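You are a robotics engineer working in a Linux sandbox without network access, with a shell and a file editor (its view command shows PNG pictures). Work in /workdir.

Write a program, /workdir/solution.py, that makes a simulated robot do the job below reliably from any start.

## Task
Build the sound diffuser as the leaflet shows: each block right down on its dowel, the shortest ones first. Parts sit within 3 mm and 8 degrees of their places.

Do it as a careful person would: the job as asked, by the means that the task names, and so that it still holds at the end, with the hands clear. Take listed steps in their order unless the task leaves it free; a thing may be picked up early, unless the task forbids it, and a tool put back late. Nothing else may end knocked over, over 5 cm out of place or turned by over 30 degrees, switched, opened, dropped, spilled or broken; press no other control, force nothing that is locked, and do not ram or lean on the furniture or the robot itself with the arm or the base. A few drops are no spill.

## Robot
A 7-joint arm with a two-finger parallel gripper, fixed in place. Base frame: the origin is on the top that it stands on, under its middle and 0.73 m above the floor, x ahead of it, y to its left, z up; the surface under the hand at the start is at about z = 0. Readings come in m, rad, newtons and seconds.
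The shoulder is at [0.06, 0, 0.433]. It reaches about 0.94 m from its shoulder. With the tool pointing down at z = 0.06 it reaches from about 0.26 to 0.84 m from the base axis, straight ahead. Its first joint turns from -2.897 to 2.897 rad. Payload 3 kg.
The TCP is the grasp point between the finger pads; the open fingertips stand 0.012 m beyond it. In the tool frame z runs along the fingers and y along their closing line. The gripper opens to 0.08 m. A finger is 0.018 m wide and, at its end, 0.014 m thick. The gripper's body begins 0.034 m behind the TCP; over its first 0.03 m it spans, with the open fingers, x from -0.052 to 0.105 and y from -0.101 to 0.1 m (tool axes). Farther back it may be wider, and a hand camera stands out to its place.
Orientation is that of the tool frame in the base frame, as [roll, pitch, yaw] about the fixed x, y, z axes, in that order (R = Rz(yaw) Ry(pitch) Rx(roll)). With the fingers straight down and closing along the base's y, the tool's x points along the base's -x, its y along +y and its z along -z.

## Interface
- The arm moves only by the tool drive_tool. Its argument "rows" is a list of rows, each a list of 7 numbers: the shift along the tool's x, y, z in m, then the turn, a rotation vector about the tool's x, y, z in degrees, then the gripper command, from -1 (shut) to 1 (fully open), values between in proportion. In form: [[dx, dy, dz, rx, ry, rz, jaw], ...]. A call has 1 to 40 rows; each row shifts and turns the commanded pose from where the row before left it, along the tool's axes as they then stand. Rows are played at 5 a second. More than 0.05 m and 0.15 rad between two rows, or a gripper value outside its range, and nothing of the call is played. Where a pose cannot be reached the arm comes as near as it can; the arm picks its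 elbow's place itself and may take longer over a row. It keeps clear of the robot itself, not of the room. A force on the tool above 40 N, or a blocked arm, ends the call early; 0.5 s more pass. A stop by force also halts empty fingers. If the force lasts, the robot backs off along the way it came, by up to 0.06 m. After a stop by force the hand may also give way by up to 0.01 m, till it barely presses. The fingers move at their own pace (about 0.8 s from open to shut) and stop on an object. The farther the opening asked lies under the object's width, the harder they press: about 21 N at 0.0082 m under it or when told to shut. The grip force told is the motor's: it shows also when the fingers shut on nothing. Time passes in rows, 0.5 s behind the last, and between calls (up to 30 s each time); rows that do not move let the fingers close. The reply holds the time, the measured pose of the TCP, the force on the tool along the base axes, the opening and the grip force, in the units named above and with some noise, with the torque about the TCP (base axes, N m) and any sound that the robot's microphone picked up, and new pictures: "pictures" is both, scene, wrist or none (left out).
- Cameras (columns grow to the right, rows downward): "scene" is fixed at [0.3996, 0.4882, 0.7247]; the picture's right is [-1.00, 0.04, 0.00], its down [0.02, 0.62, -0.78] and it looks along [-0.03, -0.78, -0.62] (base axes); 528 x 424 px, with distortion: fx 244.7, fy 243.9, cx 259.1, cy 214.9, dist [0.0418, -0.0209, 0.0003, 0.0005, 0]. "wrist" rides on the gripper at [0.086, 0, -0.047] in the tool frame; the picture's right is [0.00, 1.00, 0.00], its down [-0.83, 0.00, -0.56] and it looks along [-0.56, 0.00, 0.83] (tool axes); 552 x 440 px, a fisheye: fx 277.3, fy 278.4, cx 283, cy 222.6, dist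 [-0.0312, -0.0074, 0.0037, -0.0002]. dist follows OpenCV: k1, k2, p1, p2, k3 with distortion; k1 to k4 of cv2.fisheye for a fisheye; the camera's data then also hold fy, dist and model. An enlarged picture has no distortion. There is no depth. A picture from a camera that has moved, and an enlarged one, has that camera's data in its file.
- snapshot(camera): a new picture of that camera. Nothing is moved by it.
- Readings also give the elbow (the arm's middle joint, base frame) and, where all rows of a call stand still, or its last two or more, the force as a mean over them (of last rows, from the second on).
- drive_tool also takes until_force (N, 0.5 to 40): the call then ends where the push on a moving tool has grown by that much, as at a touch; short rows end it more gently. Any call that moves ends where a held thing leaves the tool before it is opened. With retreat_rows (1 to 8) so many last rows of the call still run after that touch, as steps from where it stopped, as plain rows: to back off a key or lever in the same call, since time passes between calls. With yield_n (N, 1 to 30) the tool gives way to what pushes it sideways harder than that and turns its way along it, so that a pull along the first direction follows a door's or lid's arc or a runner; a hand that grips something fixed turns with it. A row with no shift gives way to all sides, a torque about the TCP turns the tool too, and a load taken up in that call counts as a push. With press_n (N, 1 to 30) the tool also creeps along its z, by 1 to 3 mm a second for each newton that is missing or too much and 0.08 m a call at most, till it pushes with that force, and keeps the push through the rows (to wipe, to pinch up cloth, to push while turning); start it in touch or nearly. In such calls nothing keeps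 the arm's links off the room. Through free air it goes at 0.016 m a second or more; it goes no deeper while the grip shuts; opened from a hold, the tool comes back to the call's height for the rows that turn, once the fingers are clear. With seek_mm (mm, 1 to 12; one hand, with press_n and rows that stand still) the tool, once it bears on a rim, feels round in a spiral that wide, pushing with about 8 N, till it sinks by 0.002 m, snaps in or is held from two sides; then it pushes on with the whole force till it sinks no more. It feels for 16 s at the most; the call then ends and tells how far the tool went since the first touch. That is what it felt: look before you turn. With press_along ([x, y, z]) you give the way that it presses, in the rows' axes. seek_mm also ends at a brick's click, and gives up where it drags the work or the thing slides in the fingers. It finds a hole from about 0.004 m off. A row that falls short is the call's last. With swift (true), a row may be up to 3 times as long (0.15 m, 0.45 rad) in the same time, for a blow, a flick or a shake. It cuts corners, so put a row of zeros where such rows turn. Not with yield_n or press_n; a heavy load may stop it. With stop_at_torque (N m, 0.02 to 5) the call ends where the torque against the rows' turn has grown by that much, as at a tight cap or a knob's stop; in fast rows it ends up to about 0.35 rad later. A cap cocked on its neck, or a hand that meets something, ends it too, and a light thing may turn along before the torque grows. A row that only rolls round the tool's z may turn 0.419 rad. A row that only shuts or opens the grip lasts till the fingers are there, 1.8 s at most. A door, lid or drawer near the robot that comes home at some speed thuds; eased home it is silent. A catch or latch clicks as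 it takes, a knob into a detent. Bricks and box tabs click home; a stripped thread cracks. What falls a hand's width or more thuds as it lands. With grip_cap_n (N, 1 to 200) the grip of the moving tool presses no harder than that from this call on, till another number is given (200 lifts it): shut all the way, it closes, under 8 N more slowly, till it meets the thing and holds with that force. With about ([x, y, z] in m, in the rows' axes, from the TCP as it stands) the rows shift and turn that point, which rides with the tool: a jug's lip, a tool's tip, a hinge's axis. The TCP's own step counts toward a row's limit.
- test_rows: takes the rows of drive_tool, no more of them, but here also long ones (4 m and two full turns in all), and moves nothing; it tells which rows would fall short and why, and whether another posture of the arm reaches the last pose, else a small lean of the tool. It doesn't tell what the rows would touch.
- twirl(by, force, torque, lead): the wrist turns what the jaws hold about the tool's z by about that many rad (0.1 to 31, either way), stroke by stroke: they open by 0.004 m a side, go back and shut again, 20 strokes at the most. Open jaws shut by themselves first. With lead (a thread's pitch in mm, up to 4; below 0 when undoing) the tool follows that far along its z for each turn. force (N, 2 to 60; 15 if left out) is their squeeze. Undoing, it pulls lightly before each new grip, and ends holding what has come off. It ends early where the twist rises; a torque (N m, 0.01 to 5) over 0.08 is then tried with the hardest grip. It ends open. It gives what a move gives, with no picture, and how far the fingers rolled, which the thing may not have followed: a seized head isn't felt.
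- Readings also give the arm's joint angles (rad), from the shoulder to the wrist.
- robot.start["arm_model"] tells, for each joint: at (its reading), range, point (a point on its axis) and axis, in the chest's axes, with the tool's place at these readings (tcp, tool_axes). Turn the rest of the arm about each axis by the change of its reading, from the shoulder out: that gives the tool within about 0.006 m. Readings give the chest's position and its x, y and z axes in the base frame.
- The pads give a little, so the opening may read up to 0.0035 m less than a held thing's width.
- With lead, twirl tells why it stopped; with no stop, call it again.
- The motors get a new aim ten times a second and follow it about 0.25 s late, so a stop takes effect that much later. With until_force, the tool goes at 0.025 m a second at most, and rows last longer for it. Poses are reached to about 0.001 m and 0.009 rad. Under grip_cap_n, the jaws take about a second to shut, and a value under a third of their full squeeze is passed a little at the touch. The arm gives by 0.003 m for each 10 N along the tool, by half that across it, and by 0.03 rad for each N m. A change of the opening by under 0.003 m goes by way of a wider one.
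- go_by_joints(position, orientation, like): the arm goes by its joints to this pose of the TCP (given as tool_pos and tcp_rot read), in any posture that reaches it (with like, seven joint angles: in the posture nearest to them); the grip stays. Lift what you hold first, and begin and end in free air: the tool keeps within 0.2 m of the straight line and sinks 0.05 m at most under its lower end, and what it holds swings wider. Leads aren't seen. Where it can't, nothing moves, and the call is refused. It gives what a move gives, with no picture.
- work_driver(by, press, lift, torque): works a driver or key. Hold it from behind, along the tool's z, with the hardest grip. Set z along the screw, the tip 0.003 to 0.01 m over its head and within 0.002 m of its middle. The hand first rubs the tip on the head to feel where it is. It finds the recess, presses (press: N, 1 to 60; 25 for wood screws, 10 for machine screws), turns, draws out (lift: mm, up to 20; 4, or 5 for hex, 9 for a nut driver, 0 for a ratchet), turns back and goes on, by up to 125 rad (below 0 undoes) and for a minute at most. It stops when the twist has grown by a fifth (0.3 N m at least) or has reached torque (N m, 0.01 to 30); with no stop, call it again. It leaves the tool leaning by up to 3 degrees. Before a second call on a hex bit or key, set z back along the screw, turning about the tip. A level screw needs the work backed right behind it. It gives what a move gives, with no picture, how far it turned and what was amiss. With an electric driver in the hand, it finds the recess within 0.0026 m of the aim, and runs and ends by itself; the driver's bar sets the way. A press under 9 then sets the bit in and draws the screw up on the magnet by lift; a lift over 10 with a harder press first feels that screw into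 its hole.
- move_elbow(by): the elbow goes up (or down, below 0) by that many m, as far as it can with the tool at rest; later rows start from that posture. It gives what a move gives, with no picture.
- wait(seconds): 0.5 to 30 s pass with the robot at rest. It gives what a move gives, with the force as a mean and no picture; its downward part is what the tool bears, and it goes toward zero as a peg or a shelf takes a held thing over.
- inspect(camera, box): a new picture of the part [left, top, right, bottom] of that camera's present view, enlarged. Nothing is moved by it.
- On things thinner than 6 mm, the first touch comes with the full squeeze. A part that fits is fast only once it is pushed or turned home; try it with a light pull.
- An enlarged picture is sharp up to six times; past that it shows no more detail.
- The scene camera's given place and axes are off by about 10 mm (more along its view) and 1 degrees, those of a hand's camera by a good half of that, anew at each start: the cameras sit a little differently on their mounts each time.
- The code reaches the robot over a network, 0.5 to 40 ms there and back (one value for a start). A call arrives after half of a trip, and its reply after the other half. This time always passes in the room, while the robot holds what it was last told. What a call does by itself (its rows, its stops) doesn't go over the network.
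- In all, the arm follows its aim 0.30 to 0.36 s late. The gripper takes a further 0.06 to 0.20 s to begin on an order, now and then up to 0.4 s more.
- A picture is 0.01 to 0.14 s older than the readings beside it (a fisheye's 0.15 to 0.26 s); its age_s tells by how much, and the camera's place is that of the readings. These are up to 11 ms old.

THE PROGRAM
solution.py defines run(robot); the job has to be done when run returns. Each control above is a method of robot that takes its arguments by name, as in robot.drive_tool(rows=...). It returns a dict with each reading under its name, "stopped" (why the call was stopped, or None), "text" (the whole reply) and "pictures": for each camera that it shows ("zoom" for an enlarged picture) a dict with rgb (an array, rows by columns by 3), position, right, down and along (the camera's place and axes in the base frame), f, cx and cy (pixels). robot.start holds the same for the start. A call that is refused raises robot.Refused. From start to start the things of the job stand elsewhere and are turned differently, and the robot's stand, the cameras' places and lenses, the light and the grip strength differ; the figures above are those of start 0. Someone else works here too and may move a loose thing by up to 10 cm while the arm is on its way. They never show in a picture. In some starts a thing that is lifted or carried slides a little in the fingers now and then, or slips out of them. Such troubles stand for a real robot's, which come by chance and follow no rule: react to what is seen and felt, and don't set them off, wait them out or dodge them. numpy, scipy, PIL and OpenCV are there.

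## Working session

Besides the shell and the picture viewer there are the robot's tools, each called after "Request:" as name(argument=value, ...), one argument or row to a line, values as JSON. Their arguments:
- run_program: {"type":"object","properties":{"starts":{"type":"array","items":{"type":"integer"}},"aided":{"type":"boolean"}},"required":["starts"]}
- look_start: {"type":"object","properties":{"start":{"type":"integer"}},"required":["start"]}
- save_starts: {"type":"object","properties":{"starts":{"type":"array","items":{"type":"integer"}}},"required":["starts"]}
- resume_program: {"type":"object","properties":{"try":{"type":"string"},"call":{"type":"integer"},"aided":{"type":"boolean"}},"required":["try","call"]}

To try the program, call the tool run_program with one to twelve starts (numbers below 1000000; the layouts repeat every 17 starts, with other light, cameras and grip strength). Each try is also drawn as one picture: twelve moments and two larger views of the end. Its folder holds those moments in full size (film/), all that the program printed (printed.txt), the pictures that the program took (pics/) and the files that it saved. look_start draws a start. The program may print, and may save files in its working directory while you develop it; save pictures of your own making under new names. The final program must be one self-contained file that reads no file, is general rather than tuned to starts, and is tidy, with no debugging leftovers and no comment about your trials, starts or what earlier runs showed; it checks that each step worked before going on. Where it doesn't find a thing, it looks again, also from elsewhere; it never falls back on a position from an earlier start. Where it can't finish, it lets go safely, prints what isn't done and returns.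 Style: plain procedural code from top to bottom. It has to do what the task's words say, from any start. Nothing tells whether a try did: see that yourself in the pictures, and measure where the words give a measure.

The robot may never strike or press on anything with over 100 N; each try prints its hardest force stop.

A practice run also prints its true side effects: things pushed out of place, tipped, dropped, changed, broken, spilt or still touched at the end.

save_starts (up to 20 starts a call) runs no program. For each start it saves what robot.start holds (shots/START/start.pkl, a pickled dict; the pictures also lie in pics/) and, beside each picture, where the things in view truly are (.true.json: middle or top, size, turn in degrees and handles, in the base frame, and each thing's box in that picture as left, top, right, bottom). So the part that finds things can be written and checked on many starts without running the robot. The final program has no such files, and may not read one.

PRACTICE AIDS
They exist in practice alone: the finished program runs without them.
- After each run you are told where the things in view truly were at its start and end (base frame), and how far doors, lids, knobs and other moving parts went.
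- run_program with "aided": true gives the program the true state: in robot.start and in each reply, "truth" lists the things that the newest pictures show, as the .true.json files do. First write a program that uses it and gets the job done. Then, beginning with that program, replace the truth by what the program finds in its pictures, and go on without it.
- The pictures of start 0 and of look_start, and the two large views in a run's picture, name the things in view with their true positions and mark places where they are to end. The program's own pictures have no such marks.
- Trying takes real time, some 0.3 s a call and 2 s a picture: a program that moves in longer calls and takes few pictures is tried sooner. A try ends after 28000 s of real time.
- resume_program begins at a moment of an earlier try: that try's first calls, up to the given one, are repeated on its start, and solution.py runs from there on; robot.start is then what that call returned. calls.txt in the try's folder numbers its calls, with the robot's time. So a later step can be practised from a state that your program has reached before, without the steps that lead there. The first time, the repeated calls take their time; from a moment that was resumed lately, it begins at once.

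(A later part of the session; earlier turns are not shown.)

```bash
cd /workdir && cat src/p4.py
```

```text
# ---------------------------------------------------------------- the arm's kinematics and its clearance

def learn_arm(start):
    model, chest = start["arm_model"], np.array(start["chest position"])
    S["arm"] = {"at": np.array(model["at"]), "range": np.array(model["range"]),
                "points": np.array(model["point"]) + chest, "axes": unit(np.array(model["axis"])),
                "p": np.array(model["tcp"]) + chest, "R": Rotation.from_matrix(model["tool_axes"]).as_matrix().T}
    S["pivot"] = S["arm"]["points"][0] * [1, 1, 0]


def forward(q):
    """For rows of joint angles: the tool's place and axes, and each joint's point and axis."""
    arm = S["arm"]
    R, shift, points, axes = np.tile(np.eye(3), (len(q), 1, 1)), np.zeros((len(q), 3)), [], []
    for point, axis, angle in zip(arm["points"], arm["axes"], (q - arm["at"]).T[..., None, None]):
        points.append(R @ point + shift)
        axes.append(R @ axis)
        cross = np.cross(np.eye(3), axis)
        R = R @ (np.eye(3) + np.sin(angle) * cross + (1 - np.cos(angle)) * (cross @ cross))
        shift = points[-1] - R @ point
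    return R @ arm["p"] + shift, R @ arm["R"], np.stack(points, 1), np.stack(axes, 1)


def inverse(p, R, seeds, rounds=40):
    """Joint angles near the seeds for rows of tool poses, kept off the joints' ends, and which rows were reached."""
    low, high = S["arm"]["range"].T + [[0.03], [-0.03]]
    q, reached = np.clip(seeds, low, high), np.zeros(len(seeds), bool)
    for _ in range(rounds):
        rest = np.flatnonzero(~reached)
        if len(rest) == 0:
            break
        place, axes, points, spins = forward(q[rest])
        miss = np.hstack([p[rest] - place, 0.3 * turn_between(axes, R[rest])])
        reached[rest] = np.linalg.norm(miss, axis=1) < 2e-4
        slopes = np.concatenate([np.cross(spins, place[:, None] - points), 0.3 * spins], 2)
        for _ in range(2):
            step = (slopes @ np.linalg.solve(slopes.swapaxes(1, 2) @ slopes + 2e-4 * np.eye(6), miss[..., None]))[..., 0]
            slopes[((q[rest] <= low) & (step < 0)) | ((q[rest] >= high) & (step > 0))] = 0
        q[rest] = np.clip(q[rest] + step / np.maximum(np.abs(step).max(1, keepdims=True) / 0.4, 1), low, high)
    return q, reached


def bearing(p):
    return np.arctan2(p[..., 1], p[..., 0] - S["pivot"][0])


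def distance_out(p):
    return np.linalg.norm((p - S["pivot"])[..., :2], axis=-1)


def plain_posture(p, R):
    """Rough joint angles for rows of tool poses, with the elbow up and the whole arm in one upright plane."""
    q = np.tile([0, -0.1, 0, 2.7, 0, 0.6, 0], (len(p), 1))
    q[:, 0] = bearing(p)
    middle = S["arm"]["range"][6].mean()
    q[:, 6] = (q[:, 0] - np.arctan2(-R[:, 0, 1], R[:, 1, 1]) - middle + np.pi) % (2 * np.pi) - np.pi + middle
    return q


def gaps(first, second):
    """For pairs of boxes, the widest gap along any axis that could part them; below zero where they overlap."""
    a, b = first[:, 4], second[:, 4]
    apart = np.einsum("nij,nj->ni", first[:, 1:4], second[:, 0] - first[:, 0])
    cosine = first[:, 1:4] @ second[:, 1:4].swapaxes(1, 2)
    size = np.abs(cosine)
    by_first = np.abs(apart) - a - np.einsum("nij,nj->ni", size, b)
    by_second = np.abs(np.einsum("nij,ni->nj", cosine, apart)) - b - np.einsum("nij,ni->nj", size, a)
    i, k = [1, 2, 0], [2, 0, 1]
    by_edges = (np.abs(apart[:, k, None] * cosine[:, i] - apart[:, i, None] * cosine[:, k])
                - a[:, i, None] * size[:, k] - a[:, k, None] * size[:, i]
                - b[:, None, i] * size[:, :, k] - b[:, None, k] * size[:, :, i]) / np.sqrt(np.maximum(1 - size ** 2, 1e-3))
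    return np.maximum(np.maximum(by_first, by_second).max(1), np.where(size < 0.9995, by_edges, -1).max((1, 2)))


def point_gaps(points, boxes):
    """Distance from each point to each box."""
    local = points @ boxes[:, 1:4].reshape(-1, 3).T - np.einsum("bij,bj->bi", boxes[:, 1:4], boxes[:, 0]).ravel()
    beyond = np.maximum(np.abs(local) - boxes[:, 4].ravel(), 0).reshape(*points.shape[:-1], len(boxes), 3)
    return np.sqrt(np.einsum("...i,...i", beyond, beyond))


def clearance(parts, p, R, obstacles, enough=0.03):
    """For rows of poses of a body made of boxes, its least gap to the obstacles."""
    moving = placed(parts, p, R)
    pose, part, other = np.nonzero(
        point_gaps(moving[:, :, 0], obstacles) < (np.linalg.norm(parts[:, 4], axis=1) + enough)[:, None])
    least = np.full(len(p), enough)
    np.minimum.at(least, pose, gaps(moving[pose, part], obstacles[other]))
    return least


def arm_clearance(q, obstacles):
    """For rows of joint angles, the least gap of the elbow, forearm and wrist, taken as balls."""
    _, _, points, axes = forward(q)
    elbow, wrist, flange, side = points[:, 3], points[:, 4], points[:, 6], axes[:, 5]
    balls = [elbow + (wrist - elbow) * share for share in (0, 0.3, 0.55, 0.8, 1)] + [flange]
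    balls += [wrist + (elbow - wrist) * share + side * 0.075 * sign for share in (0, 0.2) for sign in (1, -1)]
    spaces = point_gaps(np.stack(balls, 1), obstacles) - 0.06
    own = (obstacles[:, None, 0] == STAND[1:, 0]).all(-1).any(-1)
    return np.minimum(spaces[:, :, ~own].min((1, 2)), spaces[:, 3:6, own].min((1, 2), initial=1))


def room():
    """The robot's stand, the desk, the jig, and walls for whatever stands behind the desk and at its ends."""
    inner, outer = PLATE_SIDE / 2 + 0.001, PLATE_SIDE / 2 + 0.012
    stops = [box(np.multiply(signs, low), np.multiply(signs, [outer, outer, STOP_TOP]))
             for signs in ([1, 1, 1], [1, -1, 1], [-1, 1, 1], [-1, -1, 1])
             for low in ([inner, 0.05, 0], [0.05, inner, 0])]
    (left, _), (right, back) = S["desk"]
    walls = [box([-2, back, 0], [2, 2, 2]), box([-2, -2, 0], [left, 2, 2]), box([right, -2, 0], [2, 2, 2])]
    level = [box([-2, -2, -0.2], [2, 2, 0]), box(BOARD * [-0.5, -0.5, 0], BOARD * [0.5, 0.5, 1])]
    return np.concatenate([STAND, placed([*level, *stops, *walls], *S["jig"])])


def from_desk_edge(spots):
    p, R = S["jig"]
    local = (spots[..., :2] - p[:2]) @ R[:2, :2]
    return np.minimum(local - S["desk"][0], S["desk"][1] - local).min(-1)


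def bulk(thing):
    """A thing as an obstacle: the plate with its dowels, the leaflet with the prop behind it."""
    parts = body_boxes(thing["kind"])
    if thing["kind"] == "plate":
        reach = np.array([DOWEL_WIDTH / 2, DOWEL_WIDTH / 2, 0])
        parts = [*parts, *(box(cell_place(cell) - reach, cell_place(cell) + reach + Z * DOWEL_HEIGHT)
                           for cell in S["pattern"] if cell not in S["built"])]
    if thing["kind"] == "leaflet":
        parts = grown(parts, [0, 0, 0.06])
        parts[:, 0, 2] -= 0.06
    return placed(parts, thing["p"], thing["R"])


def obstacles(*skip):
    """Everything to keep clear of, which includes the ground round a place where things are in doubt."""
    parts = [room(), *(bulk(thing) for thing in S["things"] if not any(thing is other for other in skip))]
    if S["doubt"] is not None:
        parts.append(placed(box([-0.19, -0.19, 0], [0.19, 0.19, 0.125])[None], S["doubt"] * [1, 1, 0], S["jig"][1]))
    return np.concatenate(parts)


def load_boxes():
    """The hand and what it holds, in the tool frame."""
    parts = hand_boxes(S["reading"]["gripper_width"])
    held = S["held"]
    return np.concatenate([parts, placed(body_boxes(held["kind"]), *held["in hand"])]) if held else parts


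# ---------------------------------------------------------------- routes through free air

JOINT_REACH = np.array([0.35, 0.35, 0.25, 0.35, 0.15, 0.2, 0.1])


def leaning(bearings, leans, spins):
    """Tool axes that point down and lean back towards the robot; with no spin, the camera is on the robot's side."""
    angles = np.stack(np.broadcast_arrays(bearings, np.pi + leans, spins), -1)
    return Rotation.from_euler("ZYZ", angles).as_matrix()


def around(bearings, radii, heights):
    return S["pivot"] + np.stack(np.broadcast_arrays(radii * np.cos(bearings), radii * np.sin(bearings), heights), -1)


def posture_clearance(q, world):
    """Least gap of arm, hand and load; none where the plate would be carried aslant."""
    p, R, _, _ = forward(q)
    least = np.minimum(clearance(load_boxes(), p, R, world), arm_clearance(q, world))
    if S["held"] and S["held"]["kind"] == "plate":
        least[(R @ S["held"]["in hand"][1])[:, 2, 2] < np.cos(0.12)] = -1
    return least


def stepping_stones(ends, count):
    """Random postures over the ground between two given ones, some of them close to either."""
    random = S["random"].uniform
    p, R, _, _ = forward(ends)
    which = np.arange(count) % 2
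    turns = random(bearing(p).min() - 0.25, bearing(p).max() + 0.25, count)
    places = around(turns, random(0.19, distance_out(p).max() + 0.06, count),
                    p[:, 2].min() + random(0, 1, count) ** 1.5 * (max(p[:, 2].max(), 0.28) + 0.05 - p[:, 2].min()))
    spins = random(ends[:, 6].min() - 0.8, ends[:, 6].max() + 0.8, count)
    axes = leaning(turns, random(0, 0.55, count), spins)
    level = random(0, 1, count) < (1 if S["held"] and S["held"]["kind"] == "plate" else 0.4)
    axes[level] = (turn(np.outer(turns - bearing(p)[which] - spins + ends[which, 6], Z)) @ R[which])[level]
    seeds = plain_posture(places, axes)
    near = np.arange(count) % 5 == 0
    places[near] = (p[which] + random([-0.05, -0.05, 0], [0.05, 0.05, 0.12], (count, 3)))[near]
    axes[near] = (turn(random(-1, 1, (count, 3)) * [0.1, 0.1, 0.6]) @ R[which])[near]
    seeds[near] = ends[which[near]]
    q, reached = inverse(places, axes, seeds, 25)
    return q[reached]


def route(start, goal, short_steps, margin=0.012):
    """Postures that lead from one to the other in straight joint moves, clear of everything and low with a load."""
    world = obstacles(S["held"])
    nodes = np.array([start, goal])
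    room_at = posture_clearance(nodes, world)

    def is_free(a, b):
        count = 3 + int(np.abs(nodes[a] - nodes[b]) @ JOINT_REACH / 0.012)
        if short_steps and count > 40:
            return False
        need = min(margin, room_at[a] - 0.002, room_at[b] - 0.002)
        line = np.linspace(nodes[a], nodes[b], count)
        sag = forward(line)[0][:, 2]
        if sag.min() < min(sag[0], sag[-1]) - 0.04:
            return False
        return all(posture_clearance(part, world).min() >= need for part in (line[1::3], line))

    if is_free(0, 1) and not short_steps and not (S["held"] and np.abs(start - goal) @ JOINT_REACH > 0.4):
        return [goal]
    for count in (1000 if S["held"] else 400, 1500, 3000):
        stones = stepping_stones(nodes[:2], count)
        spaces = posture_clearance(stones, world)
        nodes, room_at = np.vstack([nodes[:2], stones[spaces > margin]]), np.r_[room_at[:2], spaces[spaces > margin]]
        length = cdist(nodes * JOINT_REACH, nodes * JOINT_REACH)
        toll = 1 + 0.004 / room_at.clip(0.005)
        if S["held"]:
            p = forward(nodes)[0]
            toll += 6 * (p[:, 2] - p[:2, 2].min()).clip(0) + 20 * (0.12 - from_desk_edge(p)).clip(0)
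        cost = (length + 3 * length ** 2 + 0.02) * (toll + toll[:, None])
        near = length <= np.sort(length)[:, min(40, len(nodes) - 1), None]
        cost[~(near | near.T)] = 0
        tried = set()
        for _ in range(250):
            before = dijkstra(csr_matrix(cost), indices=1, return_predecessors=True)[1]
            path = [0]
            while before[path[-1]] >= 0:
                path.append(before[path[-1]])
            if len(path) == 1:
                break
            for a, b in zip(path, path[1:]):
                if (a, b) not in tried and not is_free(a, b):
                    cost[a, b] = cost[b, a] = 0
                tried.add((a, b))
            if all(cost[a, b] for a, b in zip(path, path[1:])):
                kept = [0]
                for here, after in zip(path[1:], path[2:]):
                    if not is_free(kept[-1], after):
                        kept.append(here)
                return [*nodes[kept[1:]], goal]
    return None
```

```bash
cd /workdir && cat src/p5.py
```

```text
# ---------------------------------------------------------------- choosing grips

# Starts for the search of a posture: plain, elbow swung to either side, and wrist turned to either side.
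POSTURE_SHIFTS = np.array([[0, 0, 0, 0, 0, 0, 0]] + [
    np.multiply(shift, [sign, 1, sign, 1, sign, 1, sign]) for sign in (1, -1)
    for shift in ([-0.6, 0, 0.7, 0, 0, 0, 0], [0.6, 0.7, 0, 0.2, 1.2, 0, -0.5], [-1.0, 0.6, 1.2, 0.2, -1.2, 0, 1.0])])


def tracks(p, R, world):
    """For rows of tool paths, each a few poses: the best posture to begin each in, and its cost."""
    each = len(POSTURE_SHIFTS)
    seeds = (plain_posture(p[:, 0], R[:, 0])[:, None] + POSTURE_SHIFTS).reshape(-1, 7)
    p, R = np.repeat(p, each, 0), np.repeat(R, each, 0)
    first, good = inverse(p[:, 0], R[:, 0], seeds)
    q, cost = first.copy(), np.zeros(len(first))
    for index in range(p.shape[1]):
        rows = np.flatnonzero(good)
        if len(rows):
            after, reached = inverse(p[rows, index], R[rows, index], q[rows], 12)
            good[rows] = reached & (np.abs(after - q[rows]).max(1) < 0.6) & (arm_clearance(after, world) > 0.008)
            q[rows] = after
        slack = np.minimum(q - S["arm"]["range"][:, 0], S["arm"]["range"][:, 1] - q)
        cost = np.maximum(cost, np.abs(q[:, 2]) + np.abs(q[:, 4]) + 8 * (0.15 - slack).clip(0).sum(1))
    cost = np.where(good, cost, np.inf).reshape(-1, each)
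    return first.reshape(-1, each, 7)[np.arange(len(cost)), cost.argmin(1)], cost.min(1)


def strokes(p, R, rise, world):
    """The same for paths straight down to each tool pose from so far above it."""
    heights = np.outer(rise, np.linspace(1, 0, 4))
    return tracks(p[:, None] + heights[..., None] * Z, np.repeat(R[:, None], 4, 1), world)


def grips(block):
    """Ways to take a block from above: tool place, tool axes, the width held, and how awkward each is."""
    axes, half = block["R"].T, body_boxes(block["kind"])[0, 4]
    rising = np.abs(axes[:, 2]).argmax()
    up = axes[rising] * np.sign(axes[rising, 2])
    lines = [(axes[index], SIDE, 0) for index in (0, 1) if index != rising]
    if rising == 2:
        lines += [(unit(axes[0] + sign * axes[1]), SIDE * 2 ** 0.5, 3) for sign in (1, -1)]
    rows = []
    for line, width, awkward in lines:
        for closing in (line, -line):
            level = np.cross(closing, -up)
            shifts = [] if width > SIDE else [0.006] if rising == 2 else [0.011, half[2] / 2, half[2] - 0.012]
            for lean in np.radians([0, 10, -10, 20, -20, 30, -30, 35, -35, 45, -45, 55, 60]):
                R = np.column_stack([level, closing, -up]) @ turn(Y * lean)
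                tips = 0.012 * np.cos(lean) + 0.009 * abs(np.sin(lean))
                for deep in (0.019, 0.0125) if rising == 2 else (0.024, 0.017):
                    for shift in [0, *shifts, *np.negative(shifts)]:
                        p = block["p"] + up * (half[rising] - deep + tips) + level * shift
                        rows.append((p, R, width, awkward + 1.5 * lean ** 2 + 0.8 * (deep < 0.018) + 9 * abs(shift) ** 0.5))
    return [np.array(column) for column in zip(*rows)]


def stroke_clearance(parts, p, R, world, heights=(0, 0.008, 0.02, 0.035, 0.05)):
    return np.min([clearance(parts, p + Z * height, R, world, 0.012) for height in heights], 0)


def tool_for(in_hand, p, R):
    """The tool pose that brings a held thing to a given pose."""
    axes = R @ np.swapaxes(in_hand[1], -1, -2)
    return p - (axes @ in_hand[0][..., None])[..., 0], axes


def pose_in_hand(thing, p, R):
    back = np.swapaxes(R, -1, -2)
    return (back @ (thing["p"] - p)[..., None])[..., 0], back @ thing["R"]


def rise_for(parts, p, R, world, least=0.05):
    """How far a body has to go straight up from a pose to be in the open, and its least gap on the way."""
    heights = np.arange(least, 0.135, 0.01)
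    spaces = clearance(parts, p + np.outer(heights, Z), np.tile(R, (len(heights), 1, 1)), world, 0.018)
    best = (spaces - heights * 0.02).argmax()
    return heights[best], spaces[:best + 1].min()


def plan_picks(block, goals):
    """Feasible grips on a block after which it can be set down in one of the goal poses, each with its cost."""
    world = obstacles()
    p, R, width, cost = grips(block)
    opening, space = np.zeros(len(p)), np.full(len(p), -1.0)
    for held in np.unique(width):
        for spare in (0.007, 0.012, 0.020):
            rows = np.flatnonzero(width == held)
            found = stroke_clearance(hand_boxes(held + spare), p[rows], R[rows], world)
            better = found > space[rows]
            opening[rows[better]], space[rows[better]] = held + spare, found[better]
    cost += 500 * (0.007 - space).clip(0)
    rows = np.flatnonzero(space > 0.002)
    others, in_hand = obstacles(block), pose_in_hand(block, p[rows], R[rows])
    landing = np.full(len(rows), np.inf)
    for goal in goals:
        there, axes = tool_for(in_hand, *goal)
        tilt = np.arccos(np.clip(-axes[:, 2, 2], -1, 1))
        for held in np.unique(width[rows]):
            some = np.flatnonzero((width[rows] == held) & (tilt < 1.4) & (1.5 * tilt ** 2 < landing - 0.01))
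            found = clearance(hand_boxes(held + 0.006), there[some], axes[some], others, 0.006)
            toll = np.where(found > 0.0015, 300 * (0.006 - found) + 1.5 * tilt[some] ** 2, np.inf)
            landing[some] = np.minimum(landing[some], toll)
    cost[rows] += landing
    rows = rows[np.isfinite(landing)]
    rows = rows[np.argsort(cost[rows])[:60]]
    if len(rows) == 0:
        return []
    rise = np.zeros(len(rows))
    for index, row in enumerate(rows):
        load = placed(body_boxes(block["kind"]), *pose_in_hand(block, p[row], R[row]))
        rise[index], least = rise_for(np.concatenate([hand_boxes(opening[row]), load]), p[row], R[row], others)
        cost[row] += np.inf if least < 0.001 else 0
    q, strain = strokes(p[rows], R[rows], rise, world)
    return [{"block": block, "in hand": pose_in_hand(block, p[row], R[row]), "width": width[row], "opening": opening[row],
             "rise": rise[index], "q": q[index], "goals": goals, "cost": cost[row] + strain[index]}
            for index, row in enumerate(rows) if np.isfinite(cost[row] + strain[index])]


def plan_landing(thing, in_hand, width, goals):
    """Of some poses for a thing held so, those it can be lowered into, best first: number, posture above it, cost."""
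    world, now = obstacles(thing), np.array(S["reading"]["joint angles"])
    parts = np.concatenate([hand_boxes(width), placed(body_boxes(thing["kind"]), *in_hand)])
    p, R = tool_for(in_hand, *(np.array(column) for column in zip(*goals)))
    space = clearance(hand_boxes(width + 0.005), p, R, world, 0.008)
    rows = np.flatnonzero(space > 0)
    if len(rows) == 0:
        return []
    rise = np.array([rise_for(parts, p[row], R[row], world, 0.02)[0] for row in rows])
    q, cost = strokes(p[rows], R[rows], rise, world)
    cost += 300 * (0.008 - space[rows]) + np.abs(q - now) @ JOINT_REACH
    return [(rows[index], q[index], cost[index]) for index in np.argsort(cost) if np.isfinite(cost[index])]


def best_pick(choices):
    """Of some blocks, each with its goal poses: the easiest grip that the arm can also set down, if there is one."""
    plans = [plan for block, goals in choices for plan in plan_picks(block, goals)]
    for plan in sorted(plans, key=lambda plan: plan["cost"] + S["setbacks"] * S["random"].uniform(0, 0.8))[:25]:
        if plan_landing(plan["block"], plan["in hand"], plan["width"], plan["goals"]):
            return plan
    return None


def plan_view_pose(target, towards, distance, side, lowest):
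    """Postures, best first, with the camera on a given side of a point and looking at it."""
    random, count = S["random"], 240
    towards, now = unit(np.array(towards, float)), np.array(S["reading"]["joint angles"])
    back = unit(towards + random.normal(0, 1, (count, 3)) * np.linspace(0.02, 0.3, count)[:, None])
    across = unit(np.cross(random.normal(0, 1, (count, 3)), back))
    sight = np.stack([np.cross(across, -back), across, -back], -1)
    R = sight @ turn(np.outer(random.uniform(0.2, 0.65, count), Y))
    p = target + back * distance * random.uniform(0.95, 1.15, (count, 1)) - R @ CAMERA_IN_HAND
    q, reached = inverse(p, R, plain_posture(p, R), 25)
    cost = 6 * np.linalg.norm(back - towards, axis=1) + np.abs(q - now) @ JOINT_REACH + np.abs(q[:, 2]) + np.abs(q[:, 4])
    world = obstacles(S["held"])
    cost += 3 * crosses(target, p + R @ CAMERA_IN_HAND, world[point_gaps(target, world) > 0.002]) - 2 * R[:, :, 0] @ side
    good = reached & (posture_clearance(q, world) > 0.02) & (p[:, 2] > lowest)
    return q[good][np.argsort(cost[good])]


# ---------------------------------------------------------------- choosing where to work

def desk_spots():
    p, R = S["jig"]
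    return p + lattice(*(np.arange(low, high, 0.01) for low, high in S["desk"].T)) @ R[:, :2].T


def elbow_room(spots, above, *skip):
    """Level distance from each spot to the nearest thing that stands higher than a given height."""
    world = obstacles(*skip)
    world = world[world[:, 0, 2] + (np.abs(world[:, 1:4, 2]) * world[:, 4]).sum(1) > above]
    return np.min([point_gaps(spots * [1, 1, 0] + Z * z, world).min(1) for z in (0.02, 0.085)], 0)


def building_site(plate):
    """A place on the desk with room for the plate and for the hand all round it, near the first blocks."""
    spots = desk_spots()
    spots = spots[(off_board(spots) > PLATE_SIDE / 2 + 0.014) & (from_desk_edge(spots) > PLATE_SIDE / 2 + 0.02)
                  & (elbow_room(spots, 0.015, plate) > PLATE_SIDE * 0.75)]
    if len(spots) == 0:
        raise Trouble("there is no free place to build on")
    first = min(loose_blocks(), key=lambda block: HEIGHT[block["kind"]])
    cost = (0.5 * np.linalg.norm(spots - first["p"], axis=1) + 3 * (0.17 - from_desk_edge(spots)).clip(0)
            + 5 * (0.21 - elbow_room(spots, 0.05, plate)).clip(0) + 3 * (np.abs(distance_out(spots) - 0.43) - 0.08).clip(0))
    return spots[cost.argmin()] + Z * PLATE_THICK


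def parking_spots(block):
    """The best few places, on the desk or the board, where a block can be set down and taken again from any side."""
    spots, size = desk_spots(), np.linalg.norm(body_boxes(block["kind"])[0, 4, 1:]) + 0.004
    spots[:, 2] = np.where(off_board(spots) < 0, BOARD[2], 0)
    beside_plate = np.abs((spots - S["plate"]["p"]) @ S["plate"]["R"][:, :2]).max(1) - PLATE_SIDE / 2
    spots = spots[(np.abs(off_board(spots)) > size) & (from_desk_edge(spots) > size + 0.03)
                  & (beside_plate > size + 0.02) & (elbow_room(spots, 0.015, block) > size + 0.02)]
    cost = (0.5 * np.linalg.norm(spots - block["p"], axis=1) + 3 * (0.12 - from_desk_edge(spots)).clip(0)
            + 8 * (0.13 - elbow_room(spots, 0.025, block)).clip(0) + 3 * (np.abs(distance_out(spots) - 0.43) - 0.1).clip(0))
    return [spot for spot, _, _ in peaks(spots, [0], np.exp(-cost)[None], 4, 0.06)]


def standing_poses(block, spot):
    return [(spot + Z * HEIGHT[block["kind"]] / 2, turn(Z * angle) @ S["jig"][1]) for angle in np.arange(12) * np.pi / 6]


def lying_poses(block, spot):
    """The ways to lay a block at a spot from which it can be stood up there with one more grip."""
    p, R = block["p"], block["R"]
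    found = []
    for _, spin in standing_poses(block, spot):
        block.update(p=spot + Z * SIDE / 2, R=spin @ turn(Y * np.pi / 2))
        if best_pick([(block, standing_poses(block, spot))]):
            found += [(block["p"], block["R"] @ turn(Z * quarter * np.pi / 2)) for quarter in range(4)]
    block.update(p=p, R=R)
    return found


def plan_plate_exit(plate):
    """A grip on two dowels, and a way out for the plate: up over the stops, aside from under the stand, up again.

    Returns the posture to begin in and the tool's poses from above the dowels on."""
    world, everything = obstacles(plate), obstacles()
    low, high = np.r_[plate["p"][:2], STOP_TOP + 0.007 + PLATE_THICK], STAND[0, 0, 2] + 0.035 + PLATE_THICK
    low[2] = max(low[2], plate["p"][2] + 0.012)
    slab = body_boxes("plate")
    slab[0, [0, 4], 2] += DOWEL_HEIGHT / 2
    moves = np.array([(*shift, spin) for shift in lattice(*[np.arange(-0.09, 0.091, 0.005)] * 2)
                      for spin in np.radians(np.arange(-45, 46, 7.5))])
    stages = [(0, low[2]), (0.34, low[2]), (0.67, low[2]), (1, low[2]), *((1, z) for z in np.linspace(low[2], high, 5)[1:])]
    level = turn(Z * heading(plate["R"]))

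    def poses(moves, share, z):
        return np.insert(low[:2] + moves[:, :2] * share, 2, z, 1), turn(np.outer(moves[:, 2] * share, Z)) @ level

    space = np.full(len(moves), 0.015)
    tall = world[world[:, 0, 2] > STOP_TOP]
    for stage in stages[:0:-1]:
        space = np.minimum(space, clearance(slab, *poses(moves, *stage), tall, 0.015))
        moves, space = moves[space > 0.002], space[space > 0.002]
        if len(moves) == 0:
            raise Trouble("the plate has no way out")
    cost = -400 * space + 5 * np.linalg.norm(moves[:, :2], axis=1) + 0.3 * np.abs(moves[:, 2])
    order = np.argsort(cost)[:24]
    path = [poses(moves[order], *stage) for stage in stages]
    options = []
    for diagonal in np.radians([45, 135, 225, 315]):
        for lean in np.radians([0, 10, -10, 20, -20, 28]):
            R = plate["R"] @ leaning(diagonal, lean, 0)
            p = plate["p"] + plate["R"][:, 2] * (0.012 * np.cos(lean) + 0.009 * abs(np.sin(lean)) + 0.002)
            if stroke_clearance(hand_boxes(0.078), p[None], R[None], world)[0] > 0.005:
                tool = [tool_for(pose_in_hand(plate, p, R), *pose) for pose in path]
                least = np.min([clearance(hand_boxes(0.065), *pose, world, 0.012) for pose in tool], 0)
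                for row in np.flatnonzero(least > 0.005):
                    options.append(([p + Z * 0.07, p, *(pose[0][row] for pose in tool)], [R, R, *(pose[1][row] for pose in tool)],
                                    cost[order[row]] - 300 * least[row] + 2 * lean ** 2))
    if not options:
        raise Trouble("the plate's dowels cannot be gripped")
    p, R, cost = (np.array(column) for column in zip(*options))
    q, strain = tracks(p, R, everything)
    best = (cost + strain).argmin()
    if not np.isfinite(strain[best]):
        raise Trouble("the plate is out of reach")
    return q[best], list(zip(p[best], R[best]))
```

```bash
cd /workdir && sed -n 1,330p src/p6.py
```

```text
# ---------------------------------------------------------------- moving

def act(name, **arguments):
    """One call to the robot. Keeps the readings and the held thing's pose up to date; returns why it stopped early."""
    try:
        S["reading"] = getattr(S["robot"], name)(**arguments)
    except S["robot"].Refused as refusal:
        raise Refusal(f"the robot refused a move: {refusal}")
    held = S["held"]
    if held:
        p, R = tool_pose()
        if S["reading"]["gripper_width"] < min(held["width"], SIDE) - 0.012:
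            S.update(held=None, doubt=(held["p"] + p) / 2, things=apart_from(held))
            del held["in hand"]
            raise Trouble(f"the {held['kind']} part slipped out of the fingers")
        held["p"], held["R"] = p + R @ held["in hand"][0], R @ held["in hand"][1]
    return S["reading"]["stopped"]


def set_jaw(opening):
    S["jaw"] = float(np.clip(opening / 0.04 - 1, -1, 1))
    act("drive_tool", rows=[[0, 0, 0, 0, 0, 0, S["jaw"]]] * 3)


def glide(p, R, pace=0.012, guard=None):
    """Straight to a pose, by so many metres a row; with a guard in newtons, it ends at a touch and says so."""
    here, axes = tool_pose()
    spin = Rotation.from_matrix(axes.T @ R).as_rotvec()
    count = max(int(np.ceil(max(np.linalg.norm(p - here) / pace, np.linalg.norm(spin) / (8 * pace)))), 1)
    rows = [[*((p - here) @ axes @ turn(spin * index / count) / count), *np.degrees(spin / count), S["jaw"]]
            for index in range(count)]
    rows = np.array(rows + [[0, 0, 0, 0, 0, 0, S["jaw"]]]).tolist()
    for first in range(0, len(rows), 40):
        if act("drive_tool", rows=rows[first:first + 40], **({"until_force": guard} if guard else {})):
            return True
    return False


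def slide(p, R, pace=0.005, guard=5):
    """A guarded straight move that is not meant to touch anything."""
    if glide(p, R, pace, guard):
        S["doubt"] = p
        raise Trouble("the hand met something on its way")


def lift(height):
    p, R = tool_pose()
    glide(p + Z * height, R)


def swing(q):
    p, R, _, _ = forward(q[None])
    if act("go_by_joints", position=p[0].tolist(), orientation=Rotation.from_matrix(R[0]).as_euler("xyz").tolist(),
           like=q.tolist()):
        S["doubt"] = tool_pose()[0]
        raise Trouble("the arm met something on its way")


def travel(goals):
    """Goes to the first of some postures that a clear route leads to, and returns its number."""
    refused = 0
    for index in (0, 0, 1, 1, 2, 3):
        way = index < len(goals) and route(np.array(S["reading"]["joint angles"]), goals[index], refused > 0)
        try:
            for q in way or []:
                swing(q)
        except Refusal:
            refused += 1
            continue
        if way:
            return index
    raise Trouble("no clear route was found")


def look():
    act("wait", seconds=0.5)
    return make_view(S["robot"].snapshot(camera="wrist")["pictures"]["wrist"], S["reading"])


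def look_at(target, towards, distance, side, lowest):
    """A view of a point from a given side, as a list that is empty if there is no way to get one."""
    postures = plan_view_pose(target, towards, distance, side, lowest)
    if len(postures) == 0:
        return []
    travel(postures)
    return [look()]


def take_hold(thing, width):
    set_jaw(0)
    if abs(S["reading"]["gripper_width"] - width) > 0.005:
        set_jaw(max(width, S["reading"]["gripper_width"]) + 0.008)
        S.update(doubt=thing["p"], things=apart_from(thing))
        raise Trouble(f"the fingers did not close on the {thing['kind']} part")
    thing.update({"in hand": pose_in_hand(thing, *tool_pose()), "width": width})
    S["held"] = thing


def let_go(spare):
    held, S["held"] = S["held"], None
    del held["in hand"]
    set_jaw(held["width"] + spare)


# ---------------------------------------------------------------- looking over the work

def ring_posture(bearing):
    """A posture close to the robot and high over the desk, with the camera looking down and outwards."""
    p, R = around(np.array([bearing]), 0.24, 0.28), leaning(np.array([bearing]), 0.35, 0)
    return inverse(p, R, plain_posture(p, R))[0][0]


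def first_sweep():
    """Draws the hand in, and takes views from a ring of poses round the robot, beginning at the nearer end."""
    p, _ = tool_pose()
    start, ring = bearing(p), np.radians([-115, -85, -60, -35, -10, 15, 45])
    ring += S["random"].uniform(-0.2, 0.2, len(ring)) * (S["setbacks"] > 0)
    glide(around(start, 0.24, max(p[2], 0.3)), leaning(start, 0.35, 0), 0.015)
    ring = ring if start < ring.mean() else ring[::-1]
    for angle in np.linspace(start, ring[0], int(abs(ring[0] - start) / 0.8) + 1, endpoint=False)[1:]:
        swing(ring_posture(angle))
    views = []
    for angle in ring:
        swing(ring_posture(angle))
        views.append(look())
    return views


def board_views():
    """Views from above along the board, with the camera on the side away from the robot."""
    p, R = S["jig"]
    along = R[:, 0] * np.sign(R[:, 0] @ (p - tool_pose()[0]))
    views = []
    for offset in (-0.3, -0.17, 0, 0.17, 0.3):
        place = p + along * offset + Z * 0.05
        outward = unit((place - S["pivot"]) * [1, 1, 0])
        views += look_at(place, Z + 0.2 * outward, 0.26, outward, 0.2)
    return views


def first_survey():
    """Finds the plate, the leaflet and the blocks, and learns how the camera sits on the hand."""
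    views = first_sweep()
    measure_grey(views)
    plate, dot = find_plate(views, BOARD[2], {})
    S["dot"] = dot
    fit(views, [plate], [], (10, 4), FLAT[:2], True, match_dot)
    fit(views, [plate], [], (4, 3, 2), FLAT, True)
    leaflet, S["pattern"], S["dot"] = find_leaflet(views)
    align_plate(plate, dot)
    S.update(jig=find_jig(views, plate), plate=plate, things=[plate, leaflet])
    S["desk"] = find_desk(views)
    views += board_views()
    fit(views, [plate], [], (10, 4), FLAT[:2], True, match_dot)
    fit(views, [plate], [], (4, 3, 2), FLAT, True)
    for kind in sorted(HEIGHT, key=HEIGHT.get, reverse=True):
        find_standing(views, kind)
    fit(views, S["things"], S["things"], (3, 2), FLAT, True)
    S["jig"] = find_jig(views, plate)
    S["desk"] = find_desk(views)
    S["surveyed"] = True
    S["doubt"] = plate["p"] if any(map(missing, HEIGHT)) else None


def check_block(views, block):
    """Fits a block to new views: True where they show it, False where they show that it is gone, else None."""
    trial = dict(block)
    fit(views, [trial], apart_from(block), (8, 5, 3, 2))
    share, points = colour_match(views, trial, apart_from(block))
    if (points >= 6 and share < 0.45) or (trial["seen"] >= 40 and trial["agrees"] < 0.2):
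        return False
    if trial["seen"] >= 15 and trial["agrees"] > 0.45:
        block.update(p=trial["p"], R=trial["R"])
        return True
    return None


def forget(block):
    S["things"] = apart_from(block)
    S["built"].pop(block.get("cell"), None)
    S["doubt"] = block["p"]


def refresh(view, wanted=None):
    """Checks the loose blocks near the hand against a new view; the wanted one has to be seen in its place."""
    p, _ = tool_pose()
    for block in sorted(loose_blocks(), key=lambda block: np.linalg.norm(block["p"] - p), reverse=True):
        if np.linalg.norm(block["p"] - p) < 0.2:
            seen = check_block([view], block)
            if seen is False:
                forget(block)
            elif block is wanted and not seen and not S["setbacks"]:
                S["doubt"] = block["p"]
    if S["doubt"] is not None:
        raise Trouble("a block is no longer where it was")


def fit_held(view):
    """Measures how the held block sits between the fingers, where it may have slid or swung."""
    held = S["held"]
    p, R = tool_pose()
    ways = np.diag([0.004, 0.0005, 0.004, 0.01, 0.1, 0.1 if held["width"] > SIDE else 0.01]) @ np.kron(np.eye(2), R.T)
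    trials = []
    for slid, swung in [(0, 0), (0.008, 0), (0, 0.2), (0, -0.2), (0.008, 0.25), (0.008, -0.25), (0, 0.5), (0, -0.5)]:
        spin = turn(R[:, 1] * swung)
        trials.append(dict(held, p=p + spin @ (held["p"] - p) - Z * slid, R=spin @ held["R"]))
        fit([view], trials[-1:], [], (24, 12, 8, 4, 3, 2, 2) if len(trials) > 1 else (4, 3, 2, 2), ways)
        if trials[-1]["agrees"] > 0.75:
            break
    best = max(trials, key=lambda trial: trial["agrees"])
    held["agrees"] = best["agrees"]
    if best["agrees"] > 0.4:
        held.update(p=best["p"], R=best["R"])
        held["in hand"] = pose_in_hand(held, p, R)


def settle_built():
    for block in S["things"]:
        if "cell" in block:
            block["p"], block["R"] = seat_poses(block["cell"])[0]


def fit_plate(views, reaches=(8, 5, 3, 2, 2), calibrate=False):
    plate = S["plate"]
    trial = dict(plate)
    fit(views, [trial], apart_from(plate), reaches, FLAT, calibrate)
    plate.update(agrees=trial["agrees"], seen=trial["seen"])
    if trial["seen"] >= 20 and trial["agrees"] < 0.35:
        S["doubt"] = plate["p"]
        raise Trouble("the plate is no longer where it was")
    if trial["seen"] >= 20:
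        plate.update(p=trial["p"], R=trial["R"])
        settle_built()


def refind_plate(views):
    """Searches the views for the plate, on the desk, on the jig or on top of other things."""
    plate = S["plate"]
    loose = [thing for thing in apart_from(plate) if "cell" not in thing]
    for level in (0, BOARD[2], STOP_TOP, 0.04, 0.064):
        try:
            trial, dot = find_plate(views, level, S["built"])
            align_plate(trial, S["dot"] if S["built"] else dot)
        except Trouble:
            continue
        blocks = [dict(block, p=trial["p"] + (block["p"] - plate["p"]) @ plate["R"] @ trial["R"].T, R=trial["R"])
                  for block in S["things"] if "cell" in block]
        fit(views, [trial], loose + blocks, (10, 8, 6, 4, 3, 2), FREE)
        trial = levelled(trial, (0, BOARD[2])) or trial
        if trial["agrees"] > 0.45 and trial["seen"] > 60:
            plate.update(trial)
            S["things"] = [plate, *apart_from(plate)]
            settle_built()
            return


def adopt_if_seated(block):
    """Counts a block as built if it sits on a free dowel of its colour."""
    for cell, kind in S["pattern"].items():
        if kind == block["kind"] and cell not in S["built"]:
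            for p, R in seat_poses(cell):
                if np.linalg.norm(p - block["p"]) < 0.0025 and np.linalg.norm(turn_between(R, block["R"])) < 0.09:
                    block["cell"], S["built"][cell] = cell, kind


def take_stock(views):
    """Checks every part against some views, and looks in them for those that are missing."""
    plate = S["plate"]
    try:
        if not is_known(plate):
            raise Trouble("the plate has been lost")
        fit_plate(views)
    except Trouble:
        S["things"] = apart_from(plate)
        refind_plate(views)
    for block in [thing for thing in S["things"] if thing["kind"] in HEIGHT]:
        if check_block(views, block) is False:
            forget(block)
    for kind in sorted(HEIGHT, key=HEIGHT.get, reverse=True):
        if missing(kind):
            find_fallen(views, kind)
    for block in loose_blocks():
        if "hole unseen" in block:
            find_hole(views, block)
        adopt_if_seated(block)
    settle_built()


def views_round(place):
    """Three views of a place from above, from different sides."""
    outward = unit((place - S["pivot"]) * [1, 1, 0])
    views, start = [], S["random"].uniform(0, 2 * np.pi)
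    for angle in start + np.arange(3) * 2 * np.pi / 3:
        side = turn(Z * angle) @ outward
        views += look_at(place * [1, 1, 0] + Z * 0.04, Z + 0.5 * side, 0.24, side, 0.17)
    return views


def look_over():
    """Looks round the place where something went wrong, then farther afield, till all parts are found again."""
    p, R = S["jig"]
    place = S["doubt"]
    farther = [S["plate"]["p"], *(p + R[:, 0] * offset for offset in (-0.4, -0.2, 0, 0.2, 0.4))]
    for target in [place, place, *sorted(farther, key=lambda target: np.linalg.norm(target - place))]:
        views = views_round(target)
        if len(views) > 1:
            take_stock(views)
        if len(S["things"]) == len(S["pattern"]) + 2:
            break
    if not is_known(S["plate"]):
        raise Trouble("the plate cannot be found")
    S["doubt"] = None


def examine(block):
    """Looks at the ends of a fallen block, to learn which of them has the hole."""
    for end in sorted([block["R"][:, 2], -block["R"][:, 2]], key=lambda end: -end[2]):
        if "hole unseen" in block and end[2] > -0.3:
            find_hole(look_at(block["p"] + end * (HEIGHT[block["kind"]] / 2 + 0.004), end + 0.9 * Z, 0.17, end, 0.06), block)


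# ---------------------------------------------------------------- the steps of the job

def plate_needs_moving():
    """Whether the plate lies askew, or where something hangs over the blocks' places."""
    plate, reach = S["plate"], PLATE_SIDE / 2 + 0.01
    room_needed = box([-reach, -reach, 0.005], [reach, reach, max(HEIGHT.values()) + 0.05])[None]
    fixed = np.concatenate([room(), *(bulk(thing) for thing in S["things"] if thing["kind"] == "leaflet")])
```

```bash
cd /workdir && sed -n 331,610p src/p6.py
```

```text
    hemmed_in = clearance(room_needed, plate["p"][None], plate["R"][None], fixed)[0] < 0
    return not S["built"] and (hemmed_in or levelled(plate, [0]) is None)


def lift_plate():
    """Takes the plate by two dowels, and brings it out from under the robot's stand."""
    plate = S["plate"]
    q, path = plan_plate_exit(plate)
    in_hand = pose_in_hand(plate, *path[1])
    set_jaw(0.078)
    travel([q])
    view = look()
    fit_plate([view], (5, 3, 2))
    refresh(view)
    p, R = tool_for(in_hand, plate["p"], plate["R"])
    slide(p + Z * 0.02, R)
    slide(p, R, 0.002, 3)
    take_hold(plate, PITCH * 2 ** 0.5 + DOWEL_WIDTH)
    way = [(p, R), path[2], path[5], path[-1]]
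    glide(*way[1], 0.004)
    for done in (2, 3):
        if glide(*way[done], 0.004, 5):
            for pose in way[done - 1::-1]:
                glide(*pose, 0.002, 8)
            let_go(0.014)
            raise Trouble("the plate met something on its way out")


def lay_plate():
    """Lays the held plate on the open desk, square with the jig."""
    site, level = building_site(S["plate"]), S["jig"][1]
    set_down([(site, level @ turn(Z * quarter * np.pi / 2)) for quarter in range(4)])


def calibrate_at_plate():
    """Looks at the plate from all four sides, which shows exactly how the camera sits and where the plate lies."""
    plate = S["plate"]
    views = []
    start = tool_pose()[1][:, 0] * [1, 1, 0]
    for quarter in range(4):
        side = unit(turn(Z * quarter * np.pi / 2) @ start)
        views += look_at(plate["p"], Z + 0.4 * side, 0.15 + 0.06 * (quarter % 2), side, 0.05)
    fit(views, [plate], [], (10, 4), FLAT[:2], False, match_dot)
    fit_plate(views, (10, 6, 4, 3, 2, 2), True)
    S["calibrated"] = True


def hover(goals):
    """Brings the held thing over one of some goal poses; returns that pose and a view from there."""
    held = S["held"]
    for _ in range(3):
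        landings = plan_landing(held, held["in hand"], held["width"], goals)
        index = landings[travel([q for _, q, _ in landings])][0]
        view, p, R = look(), held["p"], held["R"]
        if held["kind"] in HEIGHT:
            fit_held(view)
        if np.linalg.norm(held["p"] - p) < 0.004 and np.linalg.norm(turn_between(held["R"], R)) < 0.07:
            return index, view
    raise Trouble(f"the {held['kind']} part keeps shifting in the fingers")


def set_down(goals):
    """Stands the held thing on the desk in one of some poses, lets go and draws back."""
    held = S["held"]
    goal = goals[hover(goals)[0]]
    p, R = tool_for(held["in hand"], *goal)
    if not glide(p + Z * 0.01, R, 0.003, 3):
        glide(p - Z * 0.008, R, 0.0008, 2)
    let_go(0.014)
    held["p"], held["R"] = np.r_[held["p"][:2], goal[0][2]], goal[1]
    lift(0.05)


def pick(plan):
    block = plan["block"]
    set_jaw(plan["opening"])
    travel([plan["q"]])
    view, axis = look(), block["R"][:, 2]
    refresh(view, block)
    find_hole([view], block)
    if block["R"][:, 2] @ axis < 0:
        raise Trouble("the block's hole is at its other end")
    p, R = tool_for(plan["in hand"], block["p"], block["R"])
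    if stroke_clearance(hand_boxes(plan["opening"]), p[None], R[None], obstacles())[0] < 0.0005:
        raise Trouble("the fingers have no room at the block")
    slide(p + Z * 0.028, R)
    slide(p, R, 0.003, 3)
    take_hold(block, plan["width"])
    lift(plan["rise"])


def seat_poses(cell):
    plate = S["plate"]
    p = plate["p"] + plate["R"] @ (cell_place(cell) + Z * HEIGHT[S["pattern"][cell]] / 2)
    return [(p, plate["R"] @ turn(Z * quarter * np.pi / 2)) for quarter in range(4)]


def first_contact(cell):
    """How high over its seat a block meets its neighbours or its dowel."""
    return max([DOWEL_HEIGHT] + [HEIGHT[kind] for other, kind in S["built"].items()
                                 if np.abs(np.subtract(other, cell)).max() == 1])


# Where to try next, about the aim, when a block does not go down.
SEARCH = np.array([(0, 0), (0, 0), (1, 0), (-1, 0), (0, 1), (0, -1), (0, 0), (1, 1), (-1, -1), (1, -1), (-1, 1),
                   (2, 0), (-2, 0), (0, 2), (0, -2)]) * 0.0011


def seat(cell):
    """Lowers the held block on to its dowel, feeling for the way in if it lands on something."""
    block, entry = S["held"], first_contact(cell)
    quarter, view = hover(seat_poses(cell))
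    fit_plate([view])
    for attempt, shift in enumerate(SEARCH):
        if attempt in (1, 6):
            view = look()
            fit_held(view)
            fit_plate([view])
        p, R = tool_for(block["in hand"], *seat_poses(cell)[quarter])
        p = p + S["plate"]["R"][:, :2] @ shift
        above = tool_pose()[0][2] - p[2]
        if above > entry + 0.005:
            glide(p + Z * (entry + 0.005), R, 0.005, 4)
        else:
            glide(p + Z * (above + 0.002), R, 0.001)
        for height, pace in ((entry - 0.004, 0.001), (DOWEL_HEIGHT + 0.003, 0.0025), (-0.004, 0.001)):
            if tool_pose()[0][2] - p[2] > height and glide(p + Z * height, R, pace, 3):
                break
        if tool_pose()[0][2] - p[2] < 0.003:
            break
        lift(0.003)
    else:
        raise Trouble(f"the {block['kind']} block would not go on to its dowel")
    let_go(0.005)
    lift(0.045)
    block["p"], block["R"] = seat_poses(cell)[0]
    if check_block([look()], block) is not False:
        adopt_if_seated(block)
    if cell not in S["built"]:
        forget(block)
        raise Trouble(f"the {block['kind']} block does not sit on its dowel")
    settle_built()


def next_cell():
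    todo = [cell for cell in S["pattern"] if cell not in S["built"]]
    return min(todo, key=lambda cell: HEIGHT[S["pattern"][cell]], default=None)


def is_in_the_way(block):
    """Whether a loose block lies on the plate or close beside it."""
    reach = PLATE_SIDE / 2 + 0.015
    column = placed(box([-reach, -reach, -0.02], [reach, reach, 0.3])[None], S["plate"]["p"], S["plate"]["R"])
    return gaps(column, solid(block))[0] < 0


def put_aside():
    """Sets the held block down on the open desk: upright if it can be done, else lying."""
    held = S["held"]
    for poses in (standing_poses, lying_poses):
        for spot in parking_spots(held):
            goals = poses(held, spot)
            if goals and plan_landing(held, held["in hand"], held["width"], goals):
                return set_down(goals)
    raise Trouble("the block cannot be set down")


def move_aside(blocks):
    """Takes one of some blocks to the open desk, where it is easier to grip; says whether that could be done."""
    spots = [parking_spots(block) for block in blocks]
    for poses in (standing_poses, lying_poses):
        for rank in range(3):
            plan = best_pick([(block, poses(block, places[rank])) for block, places in zip(blocks, spots)
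                              if rank < len(places) and (poses is standing_poses or block["R"][2, 2] < 0.9)])
            if plan:
                pick(plan)
                set_down(plan["goals"])
                return True
    return False


def build_step(cell):
    """Takes a block to its dowel; failing that, to the open desk for a better grip; failing that, clears a neighbour."""
    kind = S["pattern"][cell]
    blocks = [block for block in loose_blocks() if is_in_the_way(block)]
    blocks = blocks or [block for block in loose_blocks() if block["kind"] == kind]
    if not blocks:
        S["doubt"] = S["plate"]["p"]
        raise Trouble(f"a {kind} block is missing")
    for block in blocks:
        examine(block)
    plan = best_pick([(block, seat_poses(cell)) for block in blocks if block["kind"] == kind and "hole unseen" not in block])
    nearby = [other for other in loose_blocks() if not any(other is block for block in blocks)
              and any(np.linalg.norm(other["p"] - block["p"]) < 0.11 for block in blocks)]
    if plan:
        pick(plan)
        seat(cell)
    elif not move_aside(blocks) and not move_aside(nearby):
        raise Trouble("no block can be gripped")


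def back_off():
    """Draws the hand straight up from whatever it was doing, as far as there is room."""
    p, R = tool_pose()
    if S["surveyed"]:
        parts = placed(load_boxes(), p, R)
        lowest = (parts[:, 0, 2] - (np.abs(parts[:, 1:4, 2]) * parts[:, 4]).sum(1)).min()
        heights = np.arange(0, 0.16 - lowest, 0.005)
        spaces = clearance(load_boxes(), p + np.outer(heights, Z), np.tile(R, (len(heights), 1, 1)), room(), 0.003)
        free = np.minimum.accumulate(spaces >= spaces[:1] - 0.001)
        if free.sum() > 1:
            glide(p + Z * heights[free][-1], R, 0.005, 10)


def next_step():
    """Does whatever is due next; returns True once the diffuser is complete."""
    if not S["surveyed"]:
        first_survey()
    elif S["held"] is S["plate"]:
        lay_plate()
    elif S["held"]:
        put_aside()
    elif S["doubt"] is not None:
        look_over()
    elif plate_needs_moving():
        lift_plate()
    elif not S["calibrated"]:
        calibrate_at_plate()
    elif next_cell():
        build_step(next_cell())
    else:
        take_stock(views_round(S["plate"]["p"]))
        return next_cell() is None
    return False


def give_up():
    """Puts down whatever is held, draws the hand clear and says what is left."""
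    try:
        if S["held"]:
            p, R = tool_pose()
            glide(p * [1, 1, 0], R, 0.003, 3)
            let_go(0.014)
        back_off()
    except Trouble as trouble:
        print(f"Setback: {trouble}.")
    left = [kind for cell, kind in S["pattern"].items() if cell not in S["built"]]
    print("Not done:", ", ".join(f"{left.count(kind)} {kind}" for kind in HEIGHT if kind in left) or "all", "blocks are not set.")


def run(robot):
    S.clear()
    S.update(robot=robot, reading=robot.start, jaw=1.0, held=None, things=[], pattern={}, built={}, mount=np.zeros(6),
             random=np.random.default_rng(0), doubt=None, surveyed=False, calibrated=False, setbacks=0)
    learn_arm(robot.start)
    learn_camera(robot.start)
    troubled, most_built, steps_left = False, 0, PATIENCE
    while steps_left > 0:
        steps_left -= 1
        try:
            if troubled:
                troubled = False
                back_off()
            if next_step():
                print("Done: every block sits on its dowel.")
                return
        except Trouble as trouble:
            print(f"Setback: {trouble}.")
            S["setbacks"] += 1
            troubled = True
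        if len(S["built"]) > most_built:
            most_built, steps_left, S["setbacks"] = len(S["built"]), PATIENCE, 0
    give_up()
```

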